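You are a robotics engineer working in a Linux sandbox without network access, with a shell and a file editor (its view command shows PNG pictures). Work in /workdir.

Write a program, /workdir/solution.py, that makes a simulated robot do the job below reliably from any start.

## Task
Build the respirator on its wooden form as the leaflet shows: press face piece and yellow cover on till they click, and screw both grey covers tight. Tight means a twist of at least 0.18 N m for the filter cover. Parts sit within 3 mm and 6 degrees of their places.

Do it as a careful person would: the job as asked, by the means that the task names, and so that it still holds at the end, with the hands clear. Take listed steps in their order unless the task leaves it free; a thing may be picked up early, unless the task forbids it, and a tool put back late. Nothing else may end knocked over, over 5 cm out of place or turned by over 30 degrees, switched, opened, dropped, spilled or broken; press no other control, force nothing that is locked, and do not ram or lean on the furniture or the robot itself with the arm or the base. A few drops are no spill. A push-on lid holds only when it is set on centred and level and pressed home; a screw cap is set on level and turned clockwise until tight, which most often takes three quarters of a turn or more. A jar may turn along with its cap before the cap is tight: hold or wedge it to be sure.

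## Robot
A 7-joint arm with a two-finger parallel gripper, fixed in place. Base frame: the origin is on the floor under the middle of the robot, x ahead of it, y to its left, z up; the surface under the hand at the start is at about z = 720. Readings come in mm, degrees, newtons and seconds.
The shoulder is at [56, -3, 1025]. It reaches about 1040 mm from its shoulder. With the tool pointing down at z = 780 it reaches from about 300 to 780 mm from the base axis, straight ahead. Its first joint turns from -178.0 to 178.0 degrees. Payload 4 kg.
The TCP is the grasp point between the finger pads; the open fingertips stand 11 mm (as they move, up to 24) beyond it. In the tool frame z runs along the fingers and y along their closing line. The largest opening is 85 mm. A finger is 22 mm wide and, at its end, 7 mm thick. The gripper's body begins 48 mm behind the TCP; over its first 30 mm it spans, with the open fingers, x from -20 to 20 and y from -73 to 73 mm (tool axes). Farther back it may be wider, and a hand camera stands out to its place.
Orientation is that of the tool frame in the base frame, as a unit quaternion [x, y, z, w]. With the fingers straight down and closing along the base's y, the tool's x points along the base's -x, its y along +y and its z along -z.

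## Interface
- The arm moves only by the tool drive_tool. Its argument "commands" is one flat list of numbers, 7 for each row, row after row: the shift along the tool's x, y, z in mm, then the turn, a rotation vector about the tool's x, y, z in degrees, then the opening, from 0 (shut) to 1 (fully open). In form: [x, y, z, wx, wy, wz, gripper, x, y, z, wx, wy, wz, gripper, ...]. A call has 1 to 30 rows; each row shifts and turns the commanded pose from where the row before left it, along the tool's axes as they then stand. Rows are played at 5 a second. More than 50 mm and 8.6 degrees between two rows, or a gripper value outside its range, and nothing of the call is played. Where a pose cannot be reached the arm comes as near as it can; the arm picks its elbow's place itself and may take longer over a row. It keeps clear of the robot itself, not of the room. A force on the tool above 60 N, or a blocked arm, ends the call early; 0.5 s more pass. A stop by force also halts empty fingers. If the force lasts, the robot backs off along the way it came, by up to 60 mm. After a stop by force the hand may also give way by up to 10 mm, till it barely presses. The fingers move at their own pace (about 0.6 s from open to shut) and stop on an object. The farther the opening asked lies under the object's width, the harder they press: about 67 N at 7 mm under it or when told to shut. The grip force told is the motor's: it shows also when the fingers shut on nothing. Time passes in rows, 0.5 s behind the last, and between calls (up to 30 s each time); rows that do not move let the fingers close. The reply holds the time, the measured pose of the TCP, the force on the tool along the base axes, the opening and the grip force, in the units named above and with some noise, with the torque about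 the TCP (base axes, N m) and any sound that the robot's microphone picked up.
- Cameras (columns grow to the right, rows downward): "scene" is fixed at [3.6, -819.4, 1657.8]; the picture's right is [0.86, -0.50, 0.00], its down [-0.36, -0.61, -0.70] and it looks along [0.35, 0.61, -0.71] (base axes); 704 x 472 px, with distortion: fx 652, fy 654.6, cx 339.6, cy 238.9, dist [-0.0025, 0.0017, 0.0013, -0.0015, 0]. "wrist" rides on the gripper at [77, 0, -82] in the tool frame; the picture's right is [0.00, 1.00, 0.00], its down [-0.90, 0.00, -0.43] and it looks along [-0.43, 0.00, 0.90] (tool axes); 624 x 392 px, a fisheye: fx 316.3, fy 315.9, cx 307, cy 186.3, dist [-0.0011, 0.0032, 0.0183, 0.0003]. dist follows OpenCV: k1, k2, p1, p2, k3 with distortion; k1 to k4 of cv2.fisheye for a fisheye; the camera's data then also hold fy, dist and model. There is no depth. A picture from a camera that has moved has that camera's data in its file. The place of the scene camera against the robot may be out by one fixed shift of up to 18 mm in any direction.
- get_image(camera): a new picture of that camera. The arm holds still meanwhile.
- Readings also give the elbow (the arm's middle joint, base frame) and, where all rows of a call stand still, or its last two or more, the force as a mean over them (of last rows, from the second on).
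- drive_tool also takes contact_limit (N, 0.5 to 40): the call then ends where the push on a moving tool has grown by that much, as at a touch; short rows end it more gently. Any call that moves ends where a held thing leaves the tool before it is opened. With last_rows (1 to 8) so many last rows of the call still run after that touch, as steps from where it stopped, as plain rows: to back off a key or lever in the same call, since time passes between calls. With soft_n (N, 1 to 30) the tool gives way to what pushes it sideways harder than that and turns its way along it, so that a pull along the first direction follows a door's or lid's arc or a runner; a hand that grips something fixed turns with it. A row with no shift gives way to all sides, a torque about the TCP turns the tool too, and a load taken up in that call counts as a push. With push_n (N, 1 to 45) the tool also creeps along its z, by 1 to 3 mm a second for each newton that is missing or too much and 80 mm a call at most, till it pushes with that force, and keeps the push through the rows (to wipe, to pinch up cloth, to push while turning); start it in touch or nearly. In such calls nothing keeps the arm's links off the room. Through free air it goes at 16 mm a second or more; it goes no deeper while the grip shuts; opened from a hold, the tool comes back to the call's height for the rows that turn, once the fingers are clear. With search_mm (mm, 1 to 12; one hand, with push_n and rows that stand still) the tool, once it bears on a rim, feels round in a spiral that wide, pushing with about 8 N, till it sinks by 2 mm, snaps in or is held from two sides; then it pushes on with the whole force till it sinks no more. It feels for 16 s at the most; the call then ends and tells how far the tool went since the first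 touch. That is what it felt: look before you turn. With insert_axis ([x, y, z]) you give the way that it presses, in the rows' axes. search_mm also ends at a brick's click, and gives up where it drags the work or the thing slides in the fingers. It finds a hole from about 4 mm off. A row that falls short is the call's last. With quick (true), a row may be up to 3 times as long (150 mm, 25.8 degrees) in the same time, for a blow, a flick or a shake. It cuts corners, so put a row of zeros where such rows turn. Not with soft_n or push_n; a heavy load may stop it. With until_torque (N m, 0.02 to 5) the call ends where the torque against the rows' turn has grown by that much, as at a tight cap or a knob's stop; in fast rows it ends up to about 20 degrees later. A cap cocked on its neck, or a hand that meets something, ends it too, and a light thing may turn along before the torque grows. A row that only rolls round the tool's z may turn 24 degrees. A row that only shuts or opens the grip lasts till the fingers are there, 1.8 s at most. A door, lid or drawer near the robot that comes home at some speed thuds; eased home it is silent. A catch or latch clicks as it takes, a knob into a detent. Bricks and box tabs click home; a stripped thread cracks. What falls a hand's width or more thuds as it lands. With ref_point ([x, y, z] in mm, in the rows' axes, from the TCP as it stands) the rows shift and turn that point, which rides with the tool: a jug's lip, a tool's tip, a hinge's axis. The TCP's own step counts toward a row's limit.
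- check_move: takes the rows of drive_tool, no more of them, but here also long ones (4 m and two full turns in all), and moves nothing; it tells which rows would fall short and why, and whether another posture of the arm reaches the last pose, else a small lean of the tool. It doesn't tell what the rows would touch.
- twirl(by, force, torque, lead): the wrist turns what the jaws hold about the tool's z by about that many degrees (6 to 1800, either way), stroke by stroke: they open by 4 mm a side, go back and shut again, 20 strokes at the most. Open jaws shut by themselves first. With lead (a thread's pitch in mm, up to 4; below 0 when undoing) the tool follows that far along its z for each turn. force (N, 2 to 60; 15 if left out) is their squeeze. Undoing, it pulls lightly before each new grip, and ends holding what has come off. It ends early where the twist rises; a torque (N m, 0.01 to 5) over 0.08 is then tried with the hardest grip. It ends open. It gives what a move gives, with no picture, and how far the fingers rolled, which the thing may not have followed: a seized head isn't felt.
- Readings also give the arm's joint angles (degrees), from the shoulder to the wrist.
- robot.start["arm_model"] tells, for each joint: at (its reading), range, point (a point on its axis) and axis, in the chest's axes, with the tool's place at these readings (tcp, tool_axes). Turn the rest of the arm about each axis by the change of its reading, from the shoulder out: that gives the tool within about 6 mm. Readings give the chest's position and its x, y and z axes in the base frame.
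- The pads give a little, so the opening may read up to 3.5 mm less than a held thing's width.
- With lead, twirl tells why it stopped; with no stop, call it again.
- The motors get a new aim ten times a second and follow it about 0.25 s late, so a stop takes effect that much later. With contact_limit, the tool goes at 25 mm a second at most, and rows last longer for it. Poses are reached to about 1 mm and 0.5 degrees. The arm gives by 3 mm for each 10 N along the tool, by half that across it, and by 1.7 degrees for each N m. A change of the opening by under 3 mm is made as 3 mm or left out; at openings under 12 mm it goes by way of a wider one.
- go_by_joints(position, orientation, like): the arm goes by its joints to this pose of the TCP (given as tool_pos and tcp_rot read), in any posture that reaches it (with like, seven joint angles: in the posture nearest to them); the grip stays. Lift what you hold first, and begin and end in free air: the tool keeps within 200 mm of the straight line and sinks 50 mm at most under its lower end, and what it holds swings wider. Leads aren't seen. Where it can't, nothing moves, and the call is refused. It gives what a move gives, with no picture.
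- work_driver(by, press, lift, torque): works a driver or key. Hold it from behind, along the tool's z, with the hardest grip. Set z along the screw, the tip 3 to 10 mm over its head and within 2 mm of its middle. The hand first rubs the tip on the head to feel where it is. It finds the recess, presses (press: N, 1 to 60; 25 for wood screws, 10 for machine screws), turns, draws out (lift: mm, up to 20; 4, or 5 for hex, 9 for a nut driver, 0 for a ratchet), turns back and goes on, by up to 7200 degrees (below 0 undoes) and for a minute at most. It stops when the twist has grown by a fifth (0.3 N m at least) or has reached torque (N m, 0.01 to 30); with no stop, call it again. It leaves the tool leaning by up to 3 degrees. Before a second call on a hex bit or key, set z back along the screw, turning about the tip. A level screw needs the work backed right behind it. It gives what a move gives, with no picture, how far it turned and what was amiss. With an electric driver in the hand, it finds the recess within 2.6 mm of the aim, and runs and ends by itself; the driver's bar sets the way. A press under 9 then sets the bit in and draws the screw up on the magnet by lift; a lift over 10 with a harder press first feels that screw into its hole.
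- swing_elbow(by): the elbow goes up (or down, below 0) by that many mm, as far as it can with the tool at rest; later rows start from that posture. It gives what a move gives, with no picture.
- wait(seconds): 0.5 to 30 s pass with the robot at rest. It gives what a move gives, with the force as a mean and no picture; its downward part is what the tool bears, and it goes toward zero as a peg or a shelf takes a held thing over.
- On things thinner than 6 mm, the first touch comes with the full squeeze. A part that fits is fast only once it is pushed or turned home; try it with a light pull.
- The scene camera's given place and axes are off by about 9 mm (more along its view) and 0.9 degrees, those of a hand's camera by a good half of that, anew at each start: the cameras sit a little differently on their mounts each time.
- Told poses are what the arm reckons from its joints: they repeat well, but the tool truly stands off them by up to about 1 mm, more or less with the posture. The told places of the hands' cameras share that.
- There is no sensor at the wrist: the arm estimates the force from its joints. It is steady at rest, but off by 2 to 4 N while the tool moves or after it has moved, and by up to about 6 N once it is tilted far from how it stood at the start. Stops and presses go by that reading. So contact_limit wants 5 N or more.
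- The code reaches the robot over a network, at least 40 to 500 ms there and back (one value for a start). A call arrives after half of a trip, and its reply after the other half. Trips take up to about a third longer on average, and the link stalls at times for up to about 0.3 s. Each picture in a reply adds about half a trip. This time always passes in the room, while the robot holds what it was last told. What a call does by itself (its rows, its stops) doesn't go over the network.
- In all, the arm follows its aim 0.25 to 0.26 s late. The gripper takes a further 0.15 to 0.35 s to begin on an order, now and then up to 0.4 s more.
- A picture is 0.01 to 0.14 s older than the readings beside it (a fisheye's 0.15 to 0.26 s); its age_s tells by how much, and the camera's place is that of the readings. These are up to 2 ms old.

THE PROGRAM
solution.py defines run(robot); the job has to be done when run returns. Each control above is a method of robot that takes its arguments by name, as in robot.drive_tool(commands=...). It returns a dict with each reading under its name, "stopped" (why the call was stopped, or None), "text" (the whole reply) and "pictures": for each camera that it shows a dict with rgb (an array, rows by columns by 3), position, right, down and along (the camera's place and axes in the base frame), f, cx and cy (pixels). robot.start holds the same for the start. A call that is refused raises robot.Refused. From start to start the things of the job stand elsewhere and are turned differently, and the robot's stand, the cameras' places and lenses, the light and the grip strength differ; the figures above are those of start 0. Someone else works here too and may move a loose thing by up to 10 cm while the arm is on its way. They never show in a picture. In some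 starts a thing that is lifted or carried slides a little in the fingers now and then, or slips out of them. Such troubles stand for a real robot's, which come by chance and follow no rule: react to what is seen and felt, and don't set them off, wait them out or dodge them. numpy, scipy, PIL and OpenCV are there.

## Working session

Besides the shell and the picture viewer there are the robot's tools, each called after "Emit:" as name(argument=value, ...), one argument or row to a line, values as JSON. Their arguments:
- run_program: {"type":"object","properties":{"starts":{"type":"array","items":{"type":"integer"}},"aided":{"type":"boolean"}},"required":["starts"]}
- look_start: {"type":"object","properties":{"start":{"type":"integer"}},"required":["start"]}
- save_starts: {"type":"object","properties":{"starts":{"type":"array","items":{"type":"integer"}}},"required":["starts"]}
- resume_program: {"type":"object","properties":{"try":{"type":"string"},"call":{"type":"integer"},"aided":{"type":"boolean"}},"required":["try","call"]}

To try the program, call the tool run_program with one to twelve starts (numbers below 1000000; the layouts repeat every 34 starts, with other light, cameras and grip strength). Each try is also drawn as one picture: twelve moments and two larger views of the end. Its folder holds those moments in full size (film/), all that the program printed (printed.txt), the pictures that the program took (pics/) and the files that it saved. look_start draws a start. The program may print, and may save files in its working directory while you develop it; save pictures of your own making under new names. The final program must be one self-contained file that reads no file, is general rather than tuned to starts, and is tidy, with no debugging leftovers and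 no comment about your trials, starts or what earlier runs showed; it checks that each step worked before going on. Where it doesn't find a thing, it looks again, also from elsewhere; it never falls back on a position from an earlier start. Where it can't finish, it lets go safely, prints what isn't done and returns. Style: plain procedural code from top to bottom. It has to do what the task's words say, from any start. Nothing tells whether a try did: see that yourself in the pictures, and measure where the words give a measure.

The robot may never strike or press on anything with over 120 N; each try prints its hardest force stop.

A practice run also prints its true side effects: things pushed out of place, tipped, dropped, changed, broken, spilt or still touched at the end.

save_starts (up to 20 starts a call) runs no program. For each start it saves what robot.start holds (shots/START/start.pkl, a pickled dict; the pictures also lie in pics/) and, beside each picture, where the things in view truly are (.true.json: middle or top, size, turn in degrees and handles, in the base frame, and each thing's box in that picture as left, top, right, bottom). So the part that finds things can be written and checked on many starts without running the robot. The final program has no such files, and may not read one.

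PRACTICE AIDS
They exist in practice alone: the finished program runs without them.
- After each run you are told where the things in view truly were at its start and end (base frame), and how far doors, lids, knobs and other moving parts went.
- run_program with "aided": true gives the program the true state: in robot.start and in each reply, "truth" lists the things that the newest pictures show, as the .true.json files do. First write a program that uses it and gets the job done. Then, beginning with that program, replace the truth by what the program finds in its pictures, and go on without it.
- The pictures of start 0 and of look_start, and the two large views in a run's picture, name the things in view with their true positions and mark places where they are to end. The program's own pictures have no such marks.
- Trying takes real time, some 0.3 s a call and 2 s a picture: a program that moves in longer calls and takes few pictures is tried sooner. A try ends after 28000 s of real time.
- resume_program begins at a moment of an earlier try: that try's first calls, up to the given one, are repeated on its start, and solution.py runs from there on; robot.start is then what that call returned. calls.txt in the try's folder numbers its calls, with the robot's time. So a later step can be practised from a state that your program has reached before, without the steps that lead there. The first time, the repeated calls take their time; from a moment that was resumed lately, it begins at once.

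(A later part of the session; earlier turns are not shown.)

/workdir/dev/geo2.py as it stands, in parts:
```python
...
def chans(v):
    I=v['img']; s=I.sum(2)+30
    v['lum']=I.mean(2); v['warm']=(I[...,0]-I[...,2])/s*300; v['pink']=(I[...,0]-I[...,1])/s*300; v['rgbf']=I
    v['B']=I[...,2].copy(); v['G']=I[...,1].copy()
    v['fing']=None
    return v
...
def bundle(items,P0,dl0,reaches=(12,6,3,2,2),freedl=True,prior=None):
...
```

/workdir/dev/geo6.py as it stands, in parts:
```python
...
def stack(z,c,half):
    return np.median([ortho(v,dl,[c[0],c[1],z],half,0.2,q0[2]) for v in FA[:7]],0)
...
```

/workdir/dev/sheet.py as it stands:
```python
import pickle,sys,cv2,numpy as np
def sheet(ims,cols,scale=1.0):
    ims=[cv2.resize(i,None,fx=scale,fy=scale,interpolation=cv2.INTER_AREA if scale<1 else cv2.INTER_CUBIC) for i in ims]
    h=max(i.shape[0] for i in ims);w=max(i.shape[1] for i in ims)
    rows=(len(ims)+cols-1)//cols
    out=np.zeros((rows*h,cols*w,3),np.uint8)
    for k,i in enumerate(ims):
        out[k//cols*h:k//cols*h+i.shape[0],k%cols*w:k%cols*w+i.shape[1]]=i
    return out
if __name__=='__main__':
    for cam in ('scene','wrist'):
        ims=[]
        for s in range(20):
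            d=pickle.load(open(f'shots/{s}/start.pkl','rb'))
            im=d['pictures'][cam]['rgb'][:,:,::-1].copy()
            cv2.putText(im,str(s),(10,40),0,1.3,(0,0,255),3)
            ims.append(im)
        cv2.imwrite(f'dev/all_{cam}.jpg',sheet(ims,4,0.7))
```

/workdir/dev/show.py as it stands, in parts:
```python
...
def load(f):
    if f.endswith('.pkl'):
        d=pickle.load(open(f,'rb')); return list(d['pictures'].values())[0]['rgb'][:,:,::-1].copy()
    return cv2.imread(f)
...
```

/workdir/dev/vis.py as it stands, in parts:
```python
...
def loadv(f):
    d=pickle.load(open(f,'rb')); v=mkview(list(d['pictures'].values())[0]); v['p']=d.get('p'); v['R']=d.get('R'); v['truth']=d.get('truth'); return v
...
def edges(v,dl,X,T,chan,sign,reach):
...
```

View /workdir/dev/a.jpg

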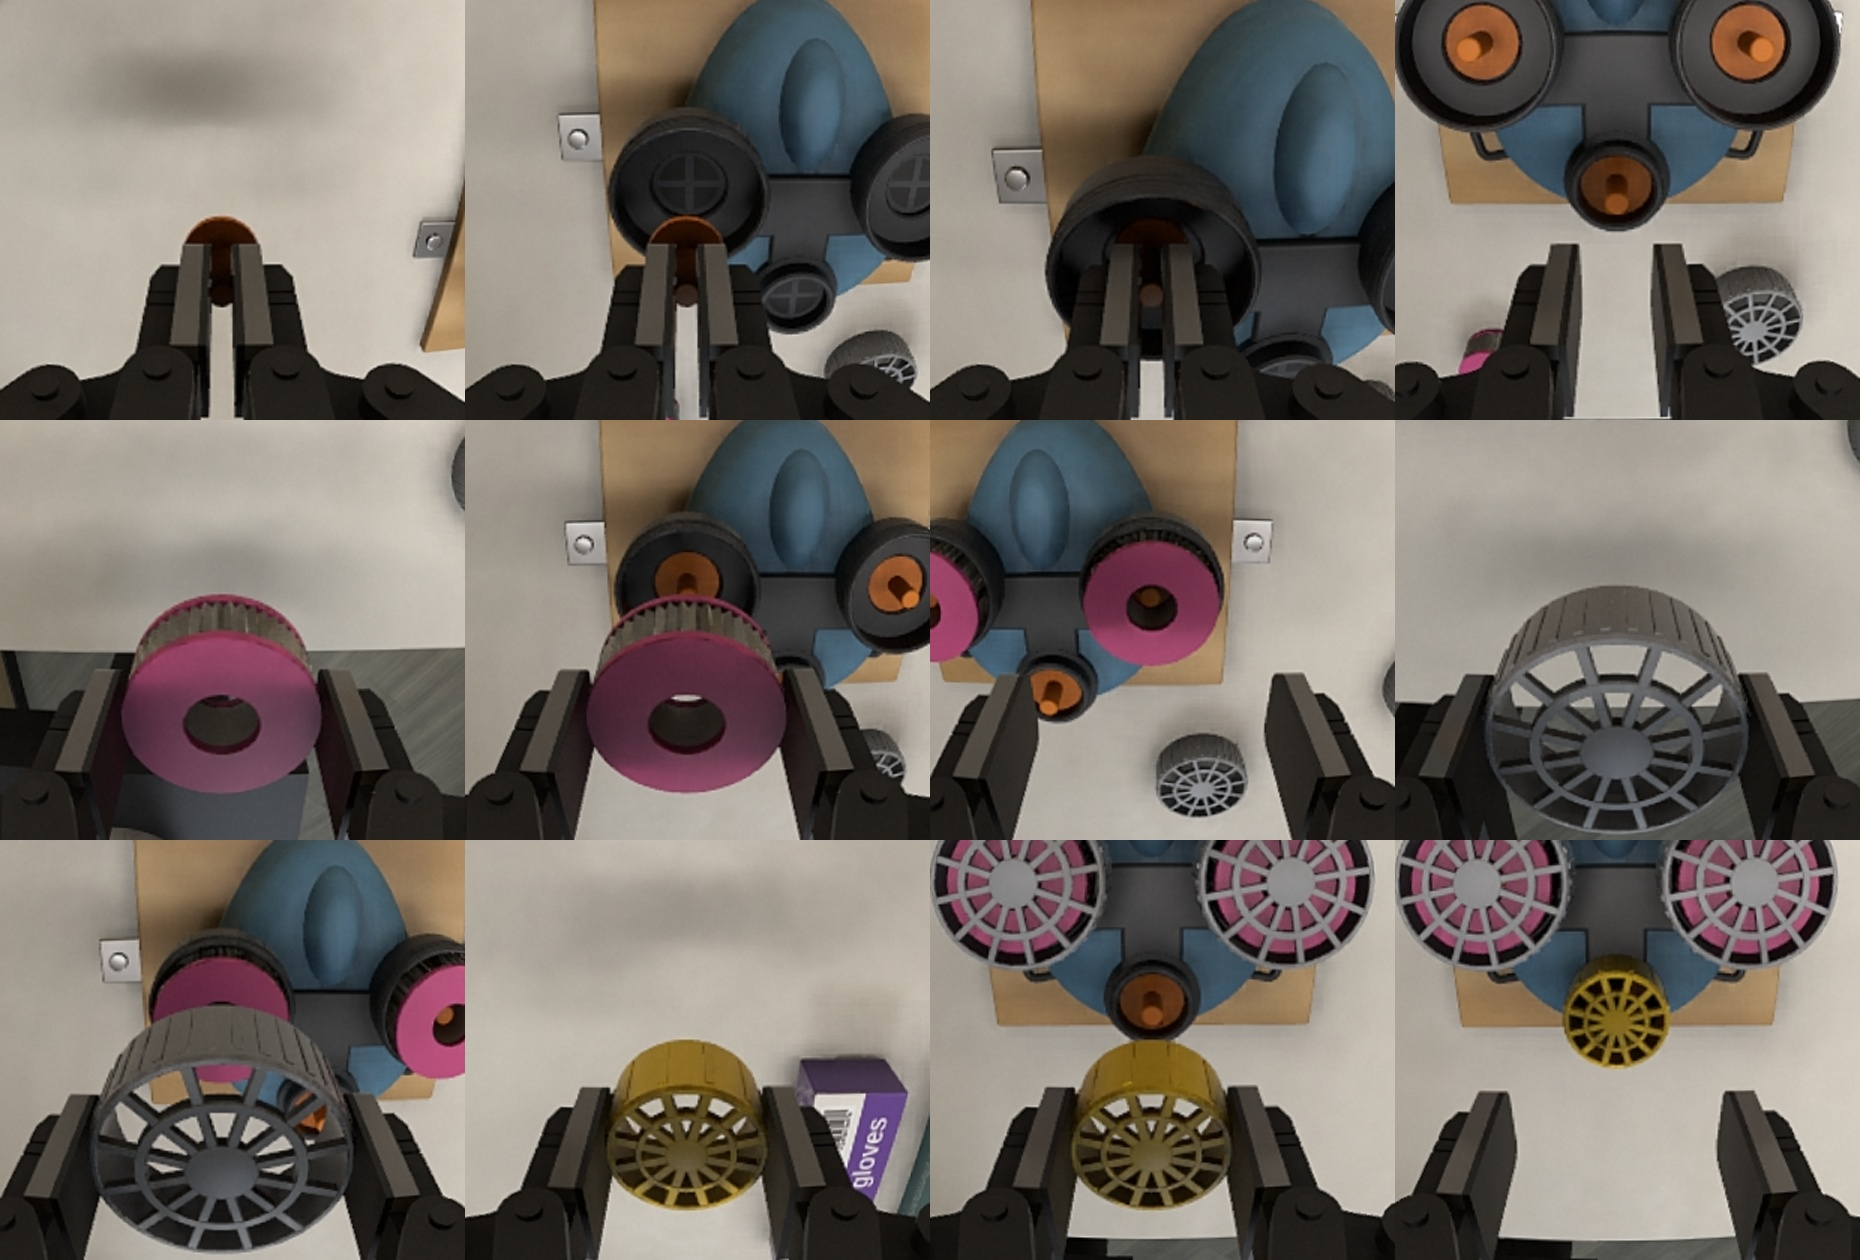

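```bash
cd /workdir; cat > dev/col.py <<'E'
import pickle,json,numpy as np,cv2,collections
np.set_printoptions(precision=2,suppress=True,linewidth=200)
st=collections.defaultdict(list)
for s in range(20):
    d=pickle.load(open(f'shots/{s}/start.pkl','rb'))
    for cam in('scene','wrist'):
        I=d['pictures'][cam]['rgb'].astype(np.float32)
        m=I.min(2); w=np.median(I[m>=np.percentile(m,85)],0)
        H=cv2.cvtColor(cv2.GaussianBlur(I/w,(0,0),0.7),cv2.COLOR_RGB2HSV)
        st['white'+cam].append(w)
        for t in json.load(open(f'shots/{s}/pics/000_{cam}.true.json'))['things']:
            if 'box' not in t: continue
            a,b,c,e=t['box']
            if a<0 or b<0 or c>I.shape[1] or e>I.shape[0]: continue
            if cam=='wrist' and e>240: continue
            P=H[b:e,a:c].reshape(-1,3)
            if t['name']=='filter cover':
                k=(c-a)//5;P=H[b+k:e-k,a+k:c-k].reshape(-1,3); st[t['name']+cam].append(np.r_[np.median(P,0),P[:,2].std()])
            else:
                P=P[P[:,2]>0.15]
                if len(P)>10: st[t['name']+cam].append(np.median(P[P[:,1]>=np.percentile(P[:,1],70)],0))
        if cam=='scene':
            P=H[150:350,220:480].reshape(-1,3);P=P[(P[:,1]>0.3)&(P[:,0]<50)&(P[:,2]>0.5)]; st['wood'].append(np.median(P,0))
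for k in sorted(st):
    a=np.array(st[k]); print(k,len(a),*np.percentile(a,[0,10,50,90,100],axis=0).T)
E
python3 dev/col.py
```

```text
brown carton front bottom flapscene 1 [34.11 34.11 34.11 34.11 34.11] [0.38 0.38 0.38 0.38 0.38] [0.72 0.72 0.72 0.72 0.72]
brown carton left bottom flapscene 1 [34.1 34.1 34.1 34.1 34.1] [0.38 0.38 0.38 0.38 0.38] [0.72 0.72 0.72 0.72 0.72]
brown carton left wallscene 1 [34.24 34.24 34.24 34.24 34.24] [0.38 0.38 0.38 0.38 0.38] [0.73 0.73 0.73 0.73 0.73]
filter coverscene 40 [217.04 218.15 221.01 224.58 237.43] [0.04 0.06 0.08 0.1  0.11] [0.5  0.51 0.56 0.61 0.63] [0.09 0.1  0.11 0.14 0.15]
filter coverwrist 13 [215.75 218.58 220.28 231.61 232.41] [0.04 0.05 0.08 0.1  0.1 ] [0.49 0.5  0.54 0.62 0.63] [0.08 0.09 0.12 0.13 0.13]
glove packscene 6 [257.75 257.91 259.3  260.65 260.66] [0.32 0.33 0.34 0.36 0.37] [0.43 0.45 0.51 0.75 0.77]
outlet coverscene 20 [46.25 47.09 47.55 48.16 48.35] [0.73 0.74 0.77 0.79 0.79] [0.64 0.68 0.76 0.83 0.86]
outlet coverwrist 7 [46.86 46.96 47.28 47.75 47.8 ] [0.57 0.61 0.75 0.79 0.8 ] [0.71 0.74 0.78 0.82 0.82]
pleated filterscene 40 [326.79 327.47 328.31 329.78 330.68] [0.49 0.53 0.56 0.58 0.59] [0.77 0.87 0.94 0.97 0.98]
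pleated filterwrist 18 [318.43 327.31 328.01 329.21 330.64] [0.17 0.51 0.53 0.57 0.58] [0.36 0.86 0.94 0.97 0.98]
respirator face piecescene 20 [203.85 206.13 207.   207.3  207.84] [0.38 0.39 0.42 0.43 0.44] [0.43 0.44 0.5  0.55 0.58]
respirator face piecewrist 3 [203.77 203.94 204.65 207.12 207.74] [0.35 0.36 0.41 0.42 0.43] [0.55 0.58 0.71 0.72 0.72]
thermometer boxscene 2 [189.1  189.11 189.15 189.2  189.21] [0.39 0.39 0.39 0.39 0.39] [0.52 0.54 0.62 0.69 0.71]
valve discscene 58 [24.94 25.5  26.17 26.94 27.56] [0.72 0.74 0.77 0.79 0.81] [0.63 0.73 0.81 0.89 0.92]
valve discwrist 36 [23.6  24.87 26.13 27.91 32.75] [0.64 0.69 0.75 0.79 0.81] [0.66 0.79 0.86 0.93 0.97]
whitescene 20 [173.  185.7 215.  232.2 243. ] [169.  180.5 212.5 224.4 233. ] [159.  164.8 202.5 214.1 216. ]
whitewrist 20 [194.  198.8 230.  254.1 255. ] [189.  193.7 228.  247.8 255. ] [176.  185.7 217.5 238.8 255. ]
wood 20 [33.01 33.28 33.94 34.52 34.77] [0.39 0.39 0.41 0.42 0.43] [0.76 0.77 0.82 0.85 0.89]
```

```bash
cd /workdir; mkdir -p src; cat > src/p0_head.py <<'E'
"""Build the respirator on its wooden form, in the order of the leaflet.

Lengths are in mm, angles in degrees, places in the base frame. A pose of a part is
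[x, y, z of its foot, turn, tilt about x, tilt about y]. The hand's heading is the
direction in which its camera looks across the table.
"""
import cv2
import numpy as np
from scipy.ndimage import gaussian_filter1d
from scipy.optimize import least_squares
from scipy.spatial.transform import Rotation

TABLE = 720.0
CAMERA_AT = np.array([77.0, 0.0, -82.0])
BOARD_HALF, BOARD_THICK, FORM_TOP = 84.9, 9.8, 39.0

# Hue range and least saturation of each colour, against the white of the table.
COLOURS = {
    "wood": (24, 46, 0.22), "orange": (8, 38, 0.55), "yellow": (41, 62, 0.45),
    "pink": (305, 350, 0.3), "blue": (195, 222, 0.25),
}

state = {}


class Unfinished(Exception):
    """A step could not be done."""


def unit(angle):
    return np.array([np.cos(np.radians(angle)), np.sin(np.radians(angle))])


def bearing(vector):
    return np.degrees(np.arctan2(vector[1], vector[0]))


def wrap(angle):
    return (angle + 180) % 360 - 180


def rotation(vector):
    return Rotation.from_rotvec(vector, degrees=True).as_matrix()


def beside(pose, ahead, left):
    """The point on the plan that lies so far ahead and to the left of a pose."""
    return pose[:2] + ahead * unit(pose[3]) + left * unit(pose[3] + 90)


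E
cat > src/p1_arm.py <<'E'
# ---------------------------------------------------------------- the arm

def tool_axes(heading, lean=0.0):
    """Fingers down; a positive lean swings their tips toward the heading."""
    return rotation([0, 0, heading]) @ rotation([0, -lean, 0]) @ np.diag([-1.0, 1.0, -1.0])


def tip_length(opening):
    """How far the fingertips stand beyond the TCP at an opening."""
    return np.interp(opening, [0, 13, 25, 38, 50, 59, 72, 85], [24, 24.3, 23.9, 22.8, 21, 19, 15.5, 11])


def note(reply):
    state["reply"] = reply
    state["at"] = np.array(reply["tool_pos"], float)
    state["axes"] = Rotation.from_quat(reply["tcp_rot"]).as_matrix()
    state["heard"] += [line for line in reply["text"].splitlines() if line.startswith("heard")]
    return reply


def outward(place):
    """The heading at which the wrist is in the middle of its range over a place."""
    return bearing(place[:2] - state["shoulder"][:2]) + 180


def adopt_pose():
    """Take the measured pose as the commanded one, with the wrist's winding."""
    axes, roll = state["axes"], state["reply"]["joint angles"][6]
    heading = bearing(axes[:, 1]) - 90
    turn = wrap(heading - outward(state["at"]))
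    if abs(turn) > 90 and turn * roll < 0:
        turn += 360 * np.sign(roll)
    state["aim"], state["aim_axes"] = state["at"].copy(), axes
    state["heading"] = outward(state["at"]) + turn
    state["lean"] = np.degrees(np.arcsin(axes[:2, 2] @ unit(heading)))
    state["opening"] = min(85.0, state["reply"]["grip_width"])


def move(place=None, heading=None, lean=None, opening=None, step=40.0, rest=0, **options):
    """Go in a straight line; the heading is reached the way that the wrist allows."""
    start, axes = state["aim"], state["aim_axes"]
    place = start if place is None else np.array(place, float)
    heading = state["heading"] if heading is None else outward(place) + wrap(heading - outward(place))
    lean = state["lean"] if lean is None else lean
    if opening is not None:
        state["opening"] = opening
    way, turn, tip = place - start, heading - state["heading"], lean - state["lean"]
    count = int(np.ceil(max(np.linalg.norm(way) / step, np.hypot(turn, tip) / 8, 1)))
    rows, poses = [], [axes]
    for i in range(1, count + 1):
        poses.append(tool_axes(state["heading"] + turn * i / count, state["lean"] + tip * i / count))
        spin = Rotation.from_matrix(poses[-2].T @ poses[-1]).as_rotvec(degrees=True)
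        rows.append([*(poses[-2].T @ way / count), *spin, state["opening"] / 85])
    rows += [[0, 0, 0, 0, 0, 0, state["opening"] / 85]] * rest
    for first in range(0, len(rows), 30):
        commands = [float(value) for row in rows[first:first + 30] for value in row]
        reply = note(state["robot"].drive_tool(commands=commands, **options))
        if reply["stopped"]:
            break
    state.update(aim=place, aim_axes=poses[-1], heading=heading, lean=lean)
    if reply["stopped"] or "push_n" in options:
        opening = state["opening"]
        if abs(turn) + abs(tip) > 1 or "until_torque" in options:
            adopt_pose()
        elif "push_n" in options or not way.any():
            state["aim"] = state["at"].copy()
        else:
            state["aim"] = start + way * (way @ (state["at"] - start)) / (way @ way)
        state["opening"] = opening
    return reply


def rise(height, **options):
    return move([*state["aim"][:2], height], **options)


def reachable(place, axes):
    span = np.linalg.norm(place - state["hand_length"] * axes[:, 2] - state["shoulder"])
    return state["span"][0] <= span <= state["span"][1]


def measure_arm(start):
    """Shoulder, hand length and the comfortable range from shoulder to wrist."""
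    model = start["arm_model"]
    points = np.array(model["point"]) + start["chest position"]
    state["shoulder"] = np.array([*points[0, :2], points[1, 2]])
    state["hand_length"] = np.linalg.norm(np.array(model["tcp"]) - model["point"][5])
    upper, fore = np.linalg.norm(points[3] - points[1]), np.linalg.norm(points[5] - points[3])
    state["span"] = [np.linalg.norm(upper * unit(0) + fore * unit(bend)) for bend in (142, 26)]


def unwind(place):
    """Go by the joints into the plain posture, elbow up and camera outward."""
    heading = outward(place)
    try:
        note(state["robot"].go_by_joints(
            position=[float(value) for value in place],
            orientation=Rotation.from_matrix(tool_axes(heading)).as_quat().tolist(),
            like=[float(heading - 180), 20.0, 0.0, 85.0, 0.0, 75.0, 0.0]))
    except state["robot"].Refused:
        move(place, heading, 0)
        return
    state.update(aim=np.array(place, float), aim_axes=tool_axes(heading), heading=heading, lean=0.0)


E
cat > src/p2_cam.py <<'E'
# ---------------------------------------------------------------- pictures

def make_view(picture):
    """A picture with its colours referred to the white of the table."""
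    left, _, right = np.linalg.svd(np.array([picture["right"], picture["down"], picture["along"]], float).T)
    rgb = picture["rgb"].astype(np.float32)
    least = rgb.min(axis=2)
    rgb /= np.median(rgb[least >= np.percentile(least, 88)], axis=0)
    return {**picture, "told_axes": left @ right, "rgb": rgb, "tone": np.sqrt(rgb + 0.01),
            "hsv": cv2.cvtColor(cv2.GaussianBlur(rgb, (0, 0), 0.7), cv2.COLOR_RGB2HSV),
            "hand": (state["at"], state["axes"], state["reply"]["grip_width"])}


def look(camera="wrist"):
    return make_view(state["robot"].get_image(camera=camera)["pictures"][camera])


def camera_pose(view):
    """The told pose of a camera; for the wrist, with its mounting error taken out."""
    place, axes = np.array(view["position"], float), view["told_axes"]
    if view["model"] != "fisheye":
        return place, axes
    return place + axes @ state["mount"][:3], axes @ rotation(state["mount"][3:])


def project(view, points):
    place, axes = camera_pose(view)
    local = (points - place) @ axes
    across, k = np.hypot(local[..., 0], local[..., 1]) + 1e-9, view["dist"]
    if view["model"] == "fisheye":
        angle = np.arctan2(across, local[..., 2])
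        square = angle * angle
        scale = angle * (1 + square * (k[0] + square * (k[1] + square * (k[2] + square * k[3])))) / across
    else:
        scale = 1 / np.maximum(local[..., 2], 1)
    return np.stack([view["cx"] + view["f"] * scale * local[..., 0],
                     view["cy"] + view["fy"] * scale * local[..., 1]], axis=-1)


def sample(image, pixels, method=cv2.INTER_LINEAR):
    pixels = pixels.astype(np.float32)
    return cv2.remap(image, pixels[..., 0], pixels[..., 1], method)


def open_part(view):
    """Where the picture shows the room and not the fingers."""
    if "open" not in view:
        view["open"] = np.zeros(view["rgb"].shape[:2], np.float32)
        view["open"][4:-4, 4:-4] = 1
        if view["model"] == "fisheye":
            place, axes, opening = view["hand"]
            tip, inner = tip_length(opening), opening / 2
            for side in (-1, 1):
                for shape in ([(inner - 1, tip + 1), (inner + 8, tip + 1), (inner - 1, -25), (inner + 8, -25)],
                              [(inner + 5, tip - 12), (inner + 16, tip - 12), (inner, -30), (inner + 22, -30)]):
                    corners = np.array([[x, side * y, z] for y, z in shape for x in (-13, 13)])
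                    outline = cv2.convexHull(project(view, place + corners @ axes.T).astype(np.int32))
                    cv2.fillConvexPoly(view["open"], outline, 0)
            knuckles = int(project(view, place + axes @ [15, inner, tip - 34])[1])
            columns = np.abs(np.arange(view["open"].shape[1]) - view["cx"]) > 2.4 * inner
            view["open"][knuckles:, columns] = 0
    return view["open"]


def coloured(view, colour):
    hue, saturation, value = cv2.split(view["hsv"])
    if colour == "grey":
        mask = (saturation < 0.25) & (value < 0.74) & (value > 0.12)
    elif colour == "black":
        mask = (value < 0.5) & (saturation * value < 0.07)
    elif colour == "white":
        mask = (saturation < 0.16) & (value > 0.5)
    else:
        low, high, least = COLOURS[colour]
        mask = (hue > low) & (hue < high) & (saturation > least) & (value > 0.08)
    return mask.astype(np.float32)


def plan_grid(centre, half, pitch, height):
    steps = np.arange(-half, half + 1e-6, pitch)
    x, y = np.meshgrid(centre[0] + steps, centre[1] + steps)
    return np.stack([x, y, np.full_like(x, height)], axis=-1)


def share(plan, seen, shape):
    """For each place, the share of a shape laid there that has a colour, and that is seen."""
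    shape = shape.astype(np.float32) / shape.sum()
    cover = cv2.filter2D(seen, -1, shape, borderType=cv2.BORDER_CONSTANT)
    return cv2.filter2D(plan * seen, -1, shape, borderType=cv2.BORDER_CONSTANT) / np.maximum(cover, 0.05), cover


def spot_form(view):
    """Score and rough pose of the wooden square that is best seen in a picture."""
    grid = plan_grid([450, 0], 800, 5, TABLE + BOARD_THICK)
    pixels = project(view, grid)
    wood, seen = sample(coloured(view, "wood"), pixels), sample(open_part(view), pixels)
    local, best = plan_grid([0, 0], 165, 5, 0)[..., :2], (0.0, None)
    for turn in range(0, 90, 5):
        reach = np.maximum(np.abs(local @ unit(turn)), np.abs(local @ unit(turn + 90)))
        inside, cover = share(wood, seen, reach < BOARD_HALF)
        around, cover_around = share(wood, seen, (reach > BOARD_HALF) & (reach < BOARD_HALF + 30))
        score = (inside - 1.5 * around) * (cover > 0.7) * (cover_around > 0.6)
        if score.max() > best[0]:
            x, y, _ = grid.reshape(-1, 3)[score.argmax()]
            best = (score.max(), np.array([x, y, TABLE, turn, 0, 0]))
    return best


E
cat > dev/off.py <<'E'
import pickle,json,glob,numpy as np,cv2,sys,time
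sys.path.insert(0,'/workdir/dev')
from sheet import sheet
np.set_printoptions(precision=2,suppress=True,linewidth=200)
for f in sorted(glob.glob('/workdir/src/p*.py')): exec(compile(open(f).read(),f,'exec'))
state.update(heard=[],mount=np.zeros(6))
def bgr(v): return (v['rgb']*215).clip(0,255).astype(np.uint8)[:,:,::-1].copy()
E
cat > dev/t1.py <<'E'
exec(open('/workdir/dev/off.py').read())
for s in range(20):
    d=pickle.load(open(f'shots/{s}/start.pkl','rb')); note(d); measure_arm(d); adopt_pose()
    t=time.time()
    o=[spot_form(make_view(d['pictures'][c])) for c in('scene','wrist')]
    print(s,*[(round(float(a),2),None if b is None else b[[0,1,3]].astype(int).tolist()) for a,b in o],round(state['heading']),round(time.time()-t,1))
print(state['span'],state['hand_length'],state['shoulder'])
E
python3 dev/t1.py
```

```text
0 (0.68, [500, -125, 0]) (0.81, [510, -90, 5]) 0 1.3
1 (0.92, [565, 355, 45]) (0.43, [555, 350, 40]) 360 1.2
2 (0.71, [560, 440, 45]) (0.92, [540, 400, 45]) 360 1.3
3 (0.95, [525, 285, 45]) (0.92, [505, 290, 45]) 360 1.3
4 (0.95, [465, 390, 45]) (0.88, [470, 390, 45]) 360 1.3
5 (0.81, [495, 465, 45]) (0.68, [480, 420, 40]) 360 1.3
6 (0.87, [555, 270, 45]) (0.97, [545, 250, 45]) 360 1.3
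7 (0.88, [500, 300, 45]) (0.94, [505, 290, 45]) 360 1.3
8 (0.95, [535, 250, 45]) (0.96, [535, 250, 45]) 360 1.3
9 (0.84, [520, -125, 5]) (0.84, [500, -150, 5]) 0 1.3
10 (0.95, [505, 280, 45]) (0.96, [505, 290, 45]) 360 1.3
11 (0.84, [520, -85, 85]) (0.91, [500, -90, 0]) 360 1.3
12 (0.94, [445, 345, 45]) (0.91, [435, 355, 45]) 360 1.3
13 (0.74, [560, 335, 45]) (0.9, [535, 325, 45]) 360 1.2
14 (0.95, [500, 340, 45]) (0.94, [505, 355, 45]) 360 1.3
15 (0.93, [470, 425, 45]) (0.76, [465, 390, 50]) 360 1.3
16 (0.8, [505, -130, 5]) (0.9, [500, -150, 0]) 0 1.3
17 (0.78, [565, 405, 45]) (0.95, [575, 350, 45]) 360 1.3
18 (0.85, [510, -160, 85]) (0.96, [515, -145, 0]) 0 1.3
19 (0.97, [535, 385, 45]) (0.93, [530, 400, 45]) 360 1.3
[np.float64(259.60321566491046), np.float64(716.7441796907797)] 309.50027463638867 [  60.1    0.1 1024.8]
```

```bash
cd /workdir; cat > dev/geo9.py <<'E'
from geo2 import *
np.set_printoptions(precision=1,suppress=True,linewidth=200)
L=lambda n:chans(loadv(D+n+'.pkl'))
dl=np.load('dev/dl9.npy')
def prof(v,c,z,rs):
    a=np.linspace(0,2*np.pi,120,endpoint=False)
    X=np.stack([c[0]+rs[None]*np.cos(a)[:,None],c[1]+rs[None]*np.sin(a)[:,None],np.full((120,len(rs)),z)],-1)
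    return sample(v['lum'],project(v,X,dl))
from scipy.signal import find_peaks
for name,c,n in(('cover',[351.08,-225.41],4),('outlet',[601.06,-439.52],3),('filt',[309.28,-74.01],4),('valve',[572.83,67.23],4)):
    VV=[L(f'{name}{k}') for k in range(n)]; rs=np.arange(1,33,0.1)
    zs=np.arange(736,746,0.25)
    sc=[np.square(np.gradient(np.mean([prof(v,c,z,rs).mean(0) for v in VV],0))).sum() for z in zs]
    z=zs[np.argmax(sc)]; g=np.gradient(np.mean([prof(v,c,z,rs).mean(0) for v in VV],0))*10
    pk=find_peaks(np.abs(g),height=5)[0]; print(name,z,[(round(float(rs[i]),1),int(g[i])) for i in pk])
V=[L(f'form{k}') for k in range(10)]
def tear(q,z,n=72):
    a=np.arange(n)*2*np.pi/n
    def f(a): return np.stack([510.05+q[0]+q[1]*np.cos(a),-148.7+q[2]*np.sin(a)*(1-q[3]*np.cos(a)+q[4]*np.cos(2*a)),z+0*a],1)
    X=f(a);T=f(a+0.01)-X; return X,T/np.linalg.norm(T,axis=1,keepdims=True)
P,_,r=bundle([(v,lambda q,cam:tear(q,q[5]),'rgbf',0) for v in V],[-2.5,58,38,0.27,0,759],dl,freedl=False,reaches=(5,4,3,2,2,2))
np.set_printoptions(precision=2)
print(P,np.array([np.median(np.abs(x)) for x in r]))
ims=[]
for v in (V[3],V[7],V[8]):
    im=cv2.resize(v['rgb'][:,:,::-1],None,fx=2,fy=2)
    for p in project(v,tear(P,P[5])[0],dl): cv2.circle(im,tuple((p*2+0.5).round().astype(int)),1,(0,0,255),-1)
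    ims.append(im[100:600,350:900])
cv2.imwrite('dev/a.jpg',sheet(ims,3))
E
python3 dev/geo9.py
```

```text
cover 743.75 [(8.2, -28), (16.6, 50), (19.3, -51), (27.6, 56), (29.4, 23)]
outlet 741.75 [(4.6, -10), (5.5, -9), (6.1, -9), (6.5, -9), (7.1, -7), (7.4, -8), (9.3, -6), (10.4, 44), (11.8, -44), (17.2, 57), (18.8, 17)]
filt 742.0 [(9.0, 73), (24.0, 27), (29.5, 5)]
valve 737.0 [(3.2, -7), (4.6, 17)]
[ -1.7   56.21  37.57   0.39   0.02 763.47] [0.53 0.43 0.45 0.27 0.4  0.88 0.68 0.83 0.3  0.26]
```

View /workdir/dev/a.jpg

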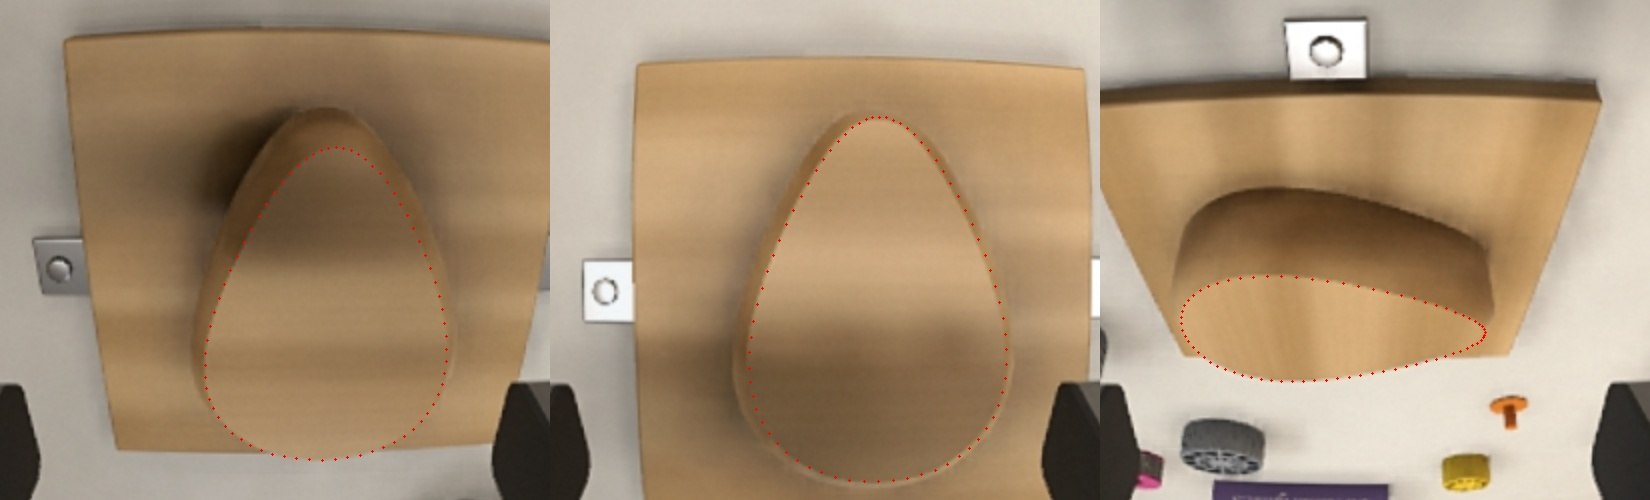

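```bash
cd /workdir; python3 - <<'E'
s=open('src/p0_head.py').read()
s=s.replace("BOARD_HALF, BOARD_THICK, FORM_TOP = 84.9, 9.8, 39.0\n","""BOARD_HALF, BOARD_THICK, FORM_TOP = 84.9, 9.8, 43.5
CUP_APART, OUTLET_BACK = 44.0, 52.0
NEAR, FAR, WHOLE = 1, -1, 0

# Round edges of each part: ahead, left, radius, height, and the half that the camera sees.
RINGS = {
    "valve disc": [(0, 0, 12.5, 2, FAR), (0, 0, 12.5, 0, NEAR)],
    "filter": [(0, 0, 24, 22, FAR), (0, 0, 24, 20, NEAR), (0, 0, 9, 22, NEAR), (0, 0, 9, 20, FAR)],
    "grey cover": [(0, 0, 29.5, 23.7, FAR), (0, 0, 29.5, 0, NEAR), (0, 0, 27.6, 23.7, WHOLE),
                   (0, 0, 19.3, 23.7, WHOLE), (0, 0, 16.6, 23.7, WHOLE), (0, 0, 8.2, 23.7, WHOLE)],
    "yellow cover": [(0, 0, 19, 21.7, FAR), (0, 0, 19, 0, NEAR), (0, 0, 17.2, 21.7, WHOLE)],
    "face piece": [ring for left in (-CUP_APART, CUP_APART) for ring in (
        (0, left, 27, 61.5, FAR), (0, left, 27, 42, NEAR), (0, left, 24.8, 61.5, FAR), (0, left, 13.2, 49.7, WHOLE))]
    + [(-OUTLET_BACK, 0, 16.3, 54, FAR), (-OUTLET_BACK, 0, 13.3, 54, FAR), (-OUTLET_BACK, 0, 19.3, 42, NEAR)],
}
""")
open('src/p0_head.py','w').write(s)
E
cat > src/p3_fit.py <<'E'
# ---------------------------------------------------------------- fitting outlines to edges

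def pose_axes(pose):
    return rotation([pose[4], pose[5], 0]) @ rotation([0, 0, pose[3]])


def outline(kind, eye):
    """Points on the edges of a thing and their outward normals, for an eye in its own frame."""
    points, normals = [], []
    if kind == "board":
        for side in range(0, 360, 90):
            normal = np.array([*unit(side), 0])
            height = 0 if eye @ normal > BOARD_HALF else BOARD_THICK
            for along in np.linspace(-78, 78, 40):
                points.append(BOARD_HALF * normal + [*(along * unit(side + 90)), height])
                normals.append(normal)
    elif kind == "form":
        cos, sin = unit(np.arange(0, 360, 4))
        points = np.stack([56.2 * cos - 1.7, 37.6 * sin * (1 - 0.39 * cos), np.full_like(cos, FORM_TOP)], axis=1)
        normals = np.cross(np.roll(points, -1, axis=0) - np.roll(points, 1, axis=0), [0, 0, 1])
    else:
        for ahead, left, radius, height, side in RINGS[kind]:
            for angle in np.linspace(0, 360, int(30 + 1.5 * radius), endpoint=False):
                normal = np.array([*unit(angle), 0])
                point = radius * normal + [ahead, left, height]
                if side * (normal @ (eye - point)) >= 0:
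                    points.append(point)
                    normals.append(normal)
    return np.array(points), np.array(normals) / np.linalg.norm(normals, axis=1, keepdims=True)


def find_edges(view, kind, pose, reach, slack):
    """Match an outline to a picture: shift it by up to reach pixels, then each point by up to slack."""
    axes = pose_axes(pose)
    points, normals = outline(kind, (camera_pose(view)[0] - pose[:3]) @ axes)
    pixels = project(view, pose[:3] + points @ axes.T)
    along = project(view, pose[:3] + (points + 0.1 * np.cross(normals, [0, 0, 1])) @ axes.T) - pixels
    along /= np.linalg.norm(along, axis=1, keepdims=True)
    across = along[:, ::-1] * [-1, 1]
    seen = sample(open_part(view), pixels[None])[0] > 0.9
    steps = np.arange(-reach - slack - 2, reach + slack + 2.01, 0.25)
    lines = pixels[:, None] + steps[:, None] * across[:, None]
    profile = sum(sample(view["tone"], lines + k * along[:, None], cv2.INTER_CUBIC) for k in (-1, 0, 1)) / 3
    slope = 4 * gaussian_filter1d(profile, 2.5, axis=1, order=1)
    strength = np.linalg.norm(slope + 1.0 * (slope - slope.mean(axis=2, keepdims=True)), axis=2) * seen[:, None]
    shifts = plan_grid([0, 0], reach, 0.5, 0)[..., :2].reshape(-1, 2)
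    offsets = shifts[np.linalg.norm(shifts, axis=1) <= reach] @ across.T
    each = np.arange(len(points))
    votes = np.sqrt(strength)[each, np.rint((offsets - steps[0]) * 4).astype(int)].sum(axis=1)
    window = np.abs(steps - offsets[votes.argmax()][:, None]) <= slack
    best = np.clip((strength * window).argmax(axis=1), 1, len(steps) - 2)
    before, peak, after = (strength[each, best + k] for k in (-1, 0, 1))
    offset = steps[best] + 0.125 * np.clip((before - after) / (before - 2 * peak + after - 1e-9), -1, 1)
    weight = np.clip(peak / 0.06, 0, 1) * (peak >= before) * (peak >= after) * (peak > 0.008)
    return {"view": view, "points": points, "pixels": pixels + offset[:, None] * across,
            "across": across, "weight": weight, "seen": seen}


def misfit(edges, pose):
    pixels = project(edges["view"], pose[:3] + edges["points"] @ pose_axes(pose).T)
    return ((pixels - edges["pixels"]) * edges["across"]).sum(axis=1)


def fit(views, kind, guess, freedom, reach=10, calibrate=False):
    """Refine a pose from pictures, and tell what share of the outline lies on edges.

    freedom holds, row by row, the changes of pose that are to be expected. With
    calibrate, the wrist camera's mounting error is refined along with the pose.
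    """
    freedom, count = np.array(freedom, float), len(freedom)
    mount_spread = np.array([5, 5, 6, 0.6, 0.6, 0.6])
    values = np.concatenate([np.zeros(count), state["mount"] / mount_spread if calibrate else []])

    def apply(values):
        if calibrate:
            state["mount"] = values[count:] * mount_spread
        return guess + values[:count] @ freedom

    def errors(values):
        pose = apply(values)
        scaled = np.concatenate([misfit(edges, pose) * edges["weight"] for edges in found]) / spread
        return np.concatenate([np.sign(scaled) * np.sqrt(np.log1p(scaled ** 2)), values])

    for shift, slack in ((reach, max(2, reach / 4)), (min(reach, 3), 2), (1, 1.5), (0.5, 1.25)):
        found = [find_edges(view, kind, apply(values), shift, slack) for view in views]
        spread = max(0.5, shift / 3)
        values = least_squares(errors, values, max_nfev=25).x
    pose = apply(values)
    hits = sum(((np.abs(misfit(edges, pose)) < 0.9) * (edges["weight"] > 0.3)).sum() for edges in found)
    return pose, hits / max(sum(edges["seen"].sum() for edges in found), 20)


def on_table(turning=False):
    return [[20, 0, 0, 0, 0, 0], [0, 20, 0, 0, 0, 0]] + turning * [[0, 0, 0, 10, 0, 0]]


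E
cat > src/p4_survey.py <<'E'
# ---------------------------------------------------------------- getting to know the table

def look_from(place, height, heading):
    """Take a picture with the camera over a place, or as near to that as the arm reaches."""
    axes = tool_axes(heading)
    target = np.array([*(place - (axes @ CAMERA_AT)[:2]), height])
    for _ in range(60):
        if reachable(target, axes):
            break
        away = target[:2] - state["shoulder"][:2]
        target[:2] += 8 * np.sign(450 - np.linalg.norm(away)) * away / np.linalg.norm(away)
    move(target, heading, 0, rest=1)
    return look()


def find_form(start):
    """Rough pose of the form: from the first pictures, else from a sweep over the table."""
    score, form = max((spot_form(make_view(picture)) for picture in start["pictures"].values()), key=lambda f: f[0])
    directions = [0, 35, -35, 70, -70]
    for _ in range(len(directions) + 1):
        place = form[:2] if score > 0.55 else state["shoulder"][:2] + 480 * unit(directions.pop(0))
        heading = outward(place)
        if "unwound" not in state:
            state["unwound"] = True
            unwind(np.array([*(state["shoulder"][:2] - 430 * unit(heading)), TABLE + 300]))
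        score, form = spot_form(look_from(place - 70 * unit(heading), TABLE + 290, heading))
        if score > 0.7 and np.linalg.norm(form[:2] - place) < 120:
            return form
        if score <= 0.55:
            score, form = spot_form(look("scene"))
        if score <= 0.55 and not directions:
            break
    raise Unfinished("the wooden form was not found")


def calibrate(form):
    """Look at the form from several sides: that gives its pose and the camera's mounting error."""
    views = []
    for turn, height in ((0, 250), (-90, 150), (0, 130), (90, 150)):
        heading = outward(form) + turn
        views.append(look_from(form[:2] - 0.2 * (height + 80) * unit(heading), TABLE + height, heading))
    form, _ = fit(views[:1], "board", form, on_table(True), reach=16)
    form, _ = fit(views, "board", form, on_table(True), reach=24, calibrate=True)
    form, quality = fit(views, "board", form, on_table(True), reach=4, calibrate=True)
    if quality < 0.6:
        raise Unfinished("the wooden form was not seen clearly")
    ways = [form + [0, 0, 0, turn, 0, 0] for turn in range(0, 360, 90)]
    return max(ways, key=lambda way: sum(find_edges(view, "form", way, 1, 1)["weight"].sum() for view in views))


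E
cat > dev/build.sh <<'E'
#!/bin/bash
cd /workdir; cat src/p*.py "$@" > solution.py
E
chmod +x dev/build.sh
cat > dev/r1.py <<'E'
import pickle
np.set_printoptions(precision=2,suppress=True,linewidth=200)
def run(robot):
    state.update(robot=robot,heard=[],mount=np.zeros(6)); note(robot.start); measure_arm(robot.start); adopt_pose()
    form=find_form(robot.start); form=calibrate(form)
    print('form',form,'mount',state['mount'],state['reply']['joint angles'])
    views=[]
    for left,turn in((-330,90),(-250,90),(-170,90),(170,-90),(250,-90),(330,-90)):
        views.append(look_from(beside(form,-20,left),TABLE+290,form[3]+turn))
        if state['reply']['stopped']: print(state['reply']['stopped'])
    views.append(look_from(beside(form,100,0),TABLE+290,form[3]+180))
    pickle.dump(dict(form=form,mount=state['mount'],views=[{k:v for k,v in w.items() if k not in('tone','hsv','open')}|{'rgb':w['rgb'].astype(np.float16)} for w in views],truth=robot.get_image(camera='scene')['truth']),open('survey.pkl','wb'))
E
dev/build.sh dev/r1.py
```

```text
(no output)
```

Emit:
run_program(
  starts=[9,1,2,14],
  aided=true,
)

```text
start 9: the program ran to its end; ended at 45 s after 26 calls; force stops 0; side effects: none; picture: runs/012_start9/film.png
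truly, at the start (base frame, mm): valve disc middle [573.0, 66.0, 729.0], turned 47.0 degrees; valve disc middle [652.0, 179.0, 729.0], turned 46.0 degrees; valve disc middle [613.0, -320.0, 729.0], turned -106.0 degrees; pleated filter middle [309.0, -75.0, 731.0], turned 111.0 degrees; pleated filter middle [325.0, -446.0, 731.0], turned -9.0 degrees; respirator face piece middle [376.0, 93.0, 751.0], turned 39.0 degrees; filter cover middle [417.0, -376.0, 732.0], turned -39.0 degrees; filter cover middle [351.0, -227.0, 732.0], turned -106.0 degrees; outlet cover middle [601.0, -441.0, 731.0], turned -135.0 degrees; respirator leaflet middle [797.0, -222.0, 853.0], turned -88.0 degrees
truly, at the end (base frame, mm): valve disc middle [573.0, 66.0, 729.0], turned 47.0 degrees; valve disc middle [652.0, 179.0, 729.0], turned 46.0 degrees; valve disc middle [613.0, -320.0, 729.0], turned -106.0 degrees; pleated filter middle [309.0, -75.0, 731.0], turned 111.0 degrees; pleated filter middle [325.0, -446.0, 731.0], turned -9.0 degrees; respirator face piece middle [376.0, 93.0, 751.0], turned 39.0 degrees; filter cover middle [417.0, -376.0, 732.0], turned -39.0 degrees; filter cover middle [351.0, -227.0, 732.0], turned -106.0 degrees; outlet cover middle [601.0, -441.0, 731.0], turned -135.0 degrees; respirator leaflet middle [797.0, -222.0, 853.0], turned -88.0 degrees
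form [ 509.86 -148.57  720.      0.32    0.      0.  ] mount [ 0.16  2.21  7.59 -0.43 -0.06  0.02] [-40.5, 37.4, -29.4, 94.0, 21.8, 54.3, 75.3]

start 1: the program ran to its end; ended at 44 s after 26 calls; force stops 0; side effects: none; picture: runs/012_start1/film.png
truly, at the start (base frame, mm): valve disc middle [445.0, 585.0, 729.0], turned -40.0 degrees; valve disc middle [520.0, 489.0, 729.0], turned 114.0 degrees; valve disc middle [425.0, 226.0, 729.0], turned -135.0 degrees; pleated filter middle [563.0, 109.0, 731.0], turned -21.0 degrees; pleated filter middle [676.0, 133.0, 731.0], turned -78.0 degrees; respirator face piece middle [356.0, 439.0, 751.0], turned 121.0 degrees; filter cover middle [629.0, 17.0, 732.0], turned 0.0 degrees; filter cover middle [597.0, 196.0, 732.0], turned -64.0 degrees; outlet cover middle [728.0, 256.0, 731.0], turned -52.0 degrees
truly, at the end (base frame, mm): valve disc middle [445.0, 585.0, 729.0], turned -40.0 degrees; valve disc middle [520.0, 489.0, 729.0], turned 114.0 degrees; valve disc middle [425.0, 226.0, 729.0], turned -135.0 degrees; pleated filter middle [563.0, 109.0, 731.0], turned -21.0 degrees; pleated filter middle [676.0, 133.0, 731.0], turned -78.0 degrees; respirator face piece middle [356.0, 439.0, 751.0], turned 121.0 degrees; filter cover middle [629.0, 17.0, 732.0], turned 0.0 degrees; filter cover middle [597.0, 196.0, 732.0], turned -64.0 degrees; outlet cover middle [728.0, 256.0, 731.0], turned -52.0 degrees; respirator leaflet middle [710.0, 612.0, 853.0], turned -46.0 degrees
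form [573.38 360.94 720.    44.8    0.     0.  ] mount [ 8.34  8.69 -5.66 -0.32  0.05  0.34] [23.3, 55.1, -24.0, 54.9, 20.4, 73.2, 81.9]

start 2: the program ran to its end; ended at 47 s after 26 calls; force stops 0; side effects: none; picture: runs/012_start2/film.png
truly, at the start (base frame, mm): valve disc middle [498.0, 537.0, 729.0], turned -130.0 degrees; valve disc middle [432.0, 496.0, 729.0], turned -38.0 degrees; pleated filter middle [387.0, 358.0, 731.0], turned -168.0 degrees; pleated filter middle [714.0, 177.0, 731.0], turned -20.0 degrees; respirator face piece middle [248.0, 534.0, 751.0], turned 51.0 degrees; filter cover middle [574.0, 245.0, 732.0], turned -96.0 degrees; filter cover middle [839.0, 311.0, 732.0], turned 108.0 degrees; outlet cover middle [649.0, 287.0, 731.0], turned -22.0 degrees
truly, at the end (base frame, mm): valve disc middle [498.0, 537.0, 729.0], turned -130.0 degrees; valve disc middle [432.0, 496.0, 729.0], turned -38.0 degrees; pleated filter middle [387.0, 358.0, 731.0], turned -168.0 degrees; pleated filter middle [714.0, 177.0, 731.0], turned -20.0 degrees; respirator face piece middle [248.0, 534.0, 751.0], turned 51.0 degrees; filter cover middle [574.0, 245.0, 732.0], turned -96.0 degrees; filter cover middle [839.0, 311.0, 732.0], turned 108.0 degrees; outlet cover middle [649.0, 287.0, 731.0], turned -22.0 degrees; respirator leaflet middle [682.0, 560.0, 853.0], turned -44.0 degrees
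form [537.61 397.02 720.    45.33   0.     0.  ] mount [ 0.18 -2.52 -5.86  0.28 -0.45 -0.76] [25.1, 53.5, -26.1, 59.4, 21.9, 71.5, 80.4]

start 14: the program ran to its end; ended at 45 s after 26 calls; force stops 0; side effects: none; picture: runs/012_start14/film.png
truly, at the start (base frame, mm): valve disc middle [392.0, 513.0, 729.0], turned -166.0 degrees; valve disc middle [638.0, 445.0, 729.0], turned 47.0 degrees; valve disc middle [397.0, 258.0, 729.0], turned -133.0 degrees; pleated filter middle [599.0, 147.0, 731.0], turned -3.0 degrees; pleated filter middle [406.0, 184.0, 731.0], turned 131.0 degrees; respirator face piece middle [282.0, 414.0, 751.0], turned 107.0 degrees; filter cover middle [689.0, 227.0, 732.0], turned 140.0 degrees; filter cover middle [673.0, 392.0, 732.0], turned 52.0 degrees; outlet cover middle [573.0, 33.0, 731.0], turned 106.0 degrees; glove pack middle [735.0, 57.0, 739.0], turned 44.0 degrees
truly, at the end (base frame, mm): valve disc middle [392.0, 513.0, 729.0], turned -166.0 degrees; valve disc middle [638.0, 445.0, 729.0], turned 47.0 degrees; valve disc middle [397.0, 258.0, 729.0], turned -133.0 degrees; pleated filter middle [599.0, 147.0, 731.0], turned -3.0 degrees; pleated filter middle [406.0, 184.0, 731.0], turned 131.0 degrees; respirator face piece middle [282.0, 414.0, 751.0], turned 107.0 degrees; filter cover middle [689.0, 227.0, 732.0], turned 140.0 degrees; filter cover middle [673.0, 392.0, 732.0], turned 52.0 degrees; outlet cover middle [573.0, 33.0, 731.0], turned 106.0 degrees; respirator leaflet middle [636.0, 641.0, 853.0], turned -44.0 degrees
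form [500.89 360.95 720.    45.57   0.     0.  ] mount [-1.08  4.37  4.2   0.42  0.97 -1.19] [22.0, 47.8, -28.6, 72.6, 22.9, 65.1, 77.3]
```

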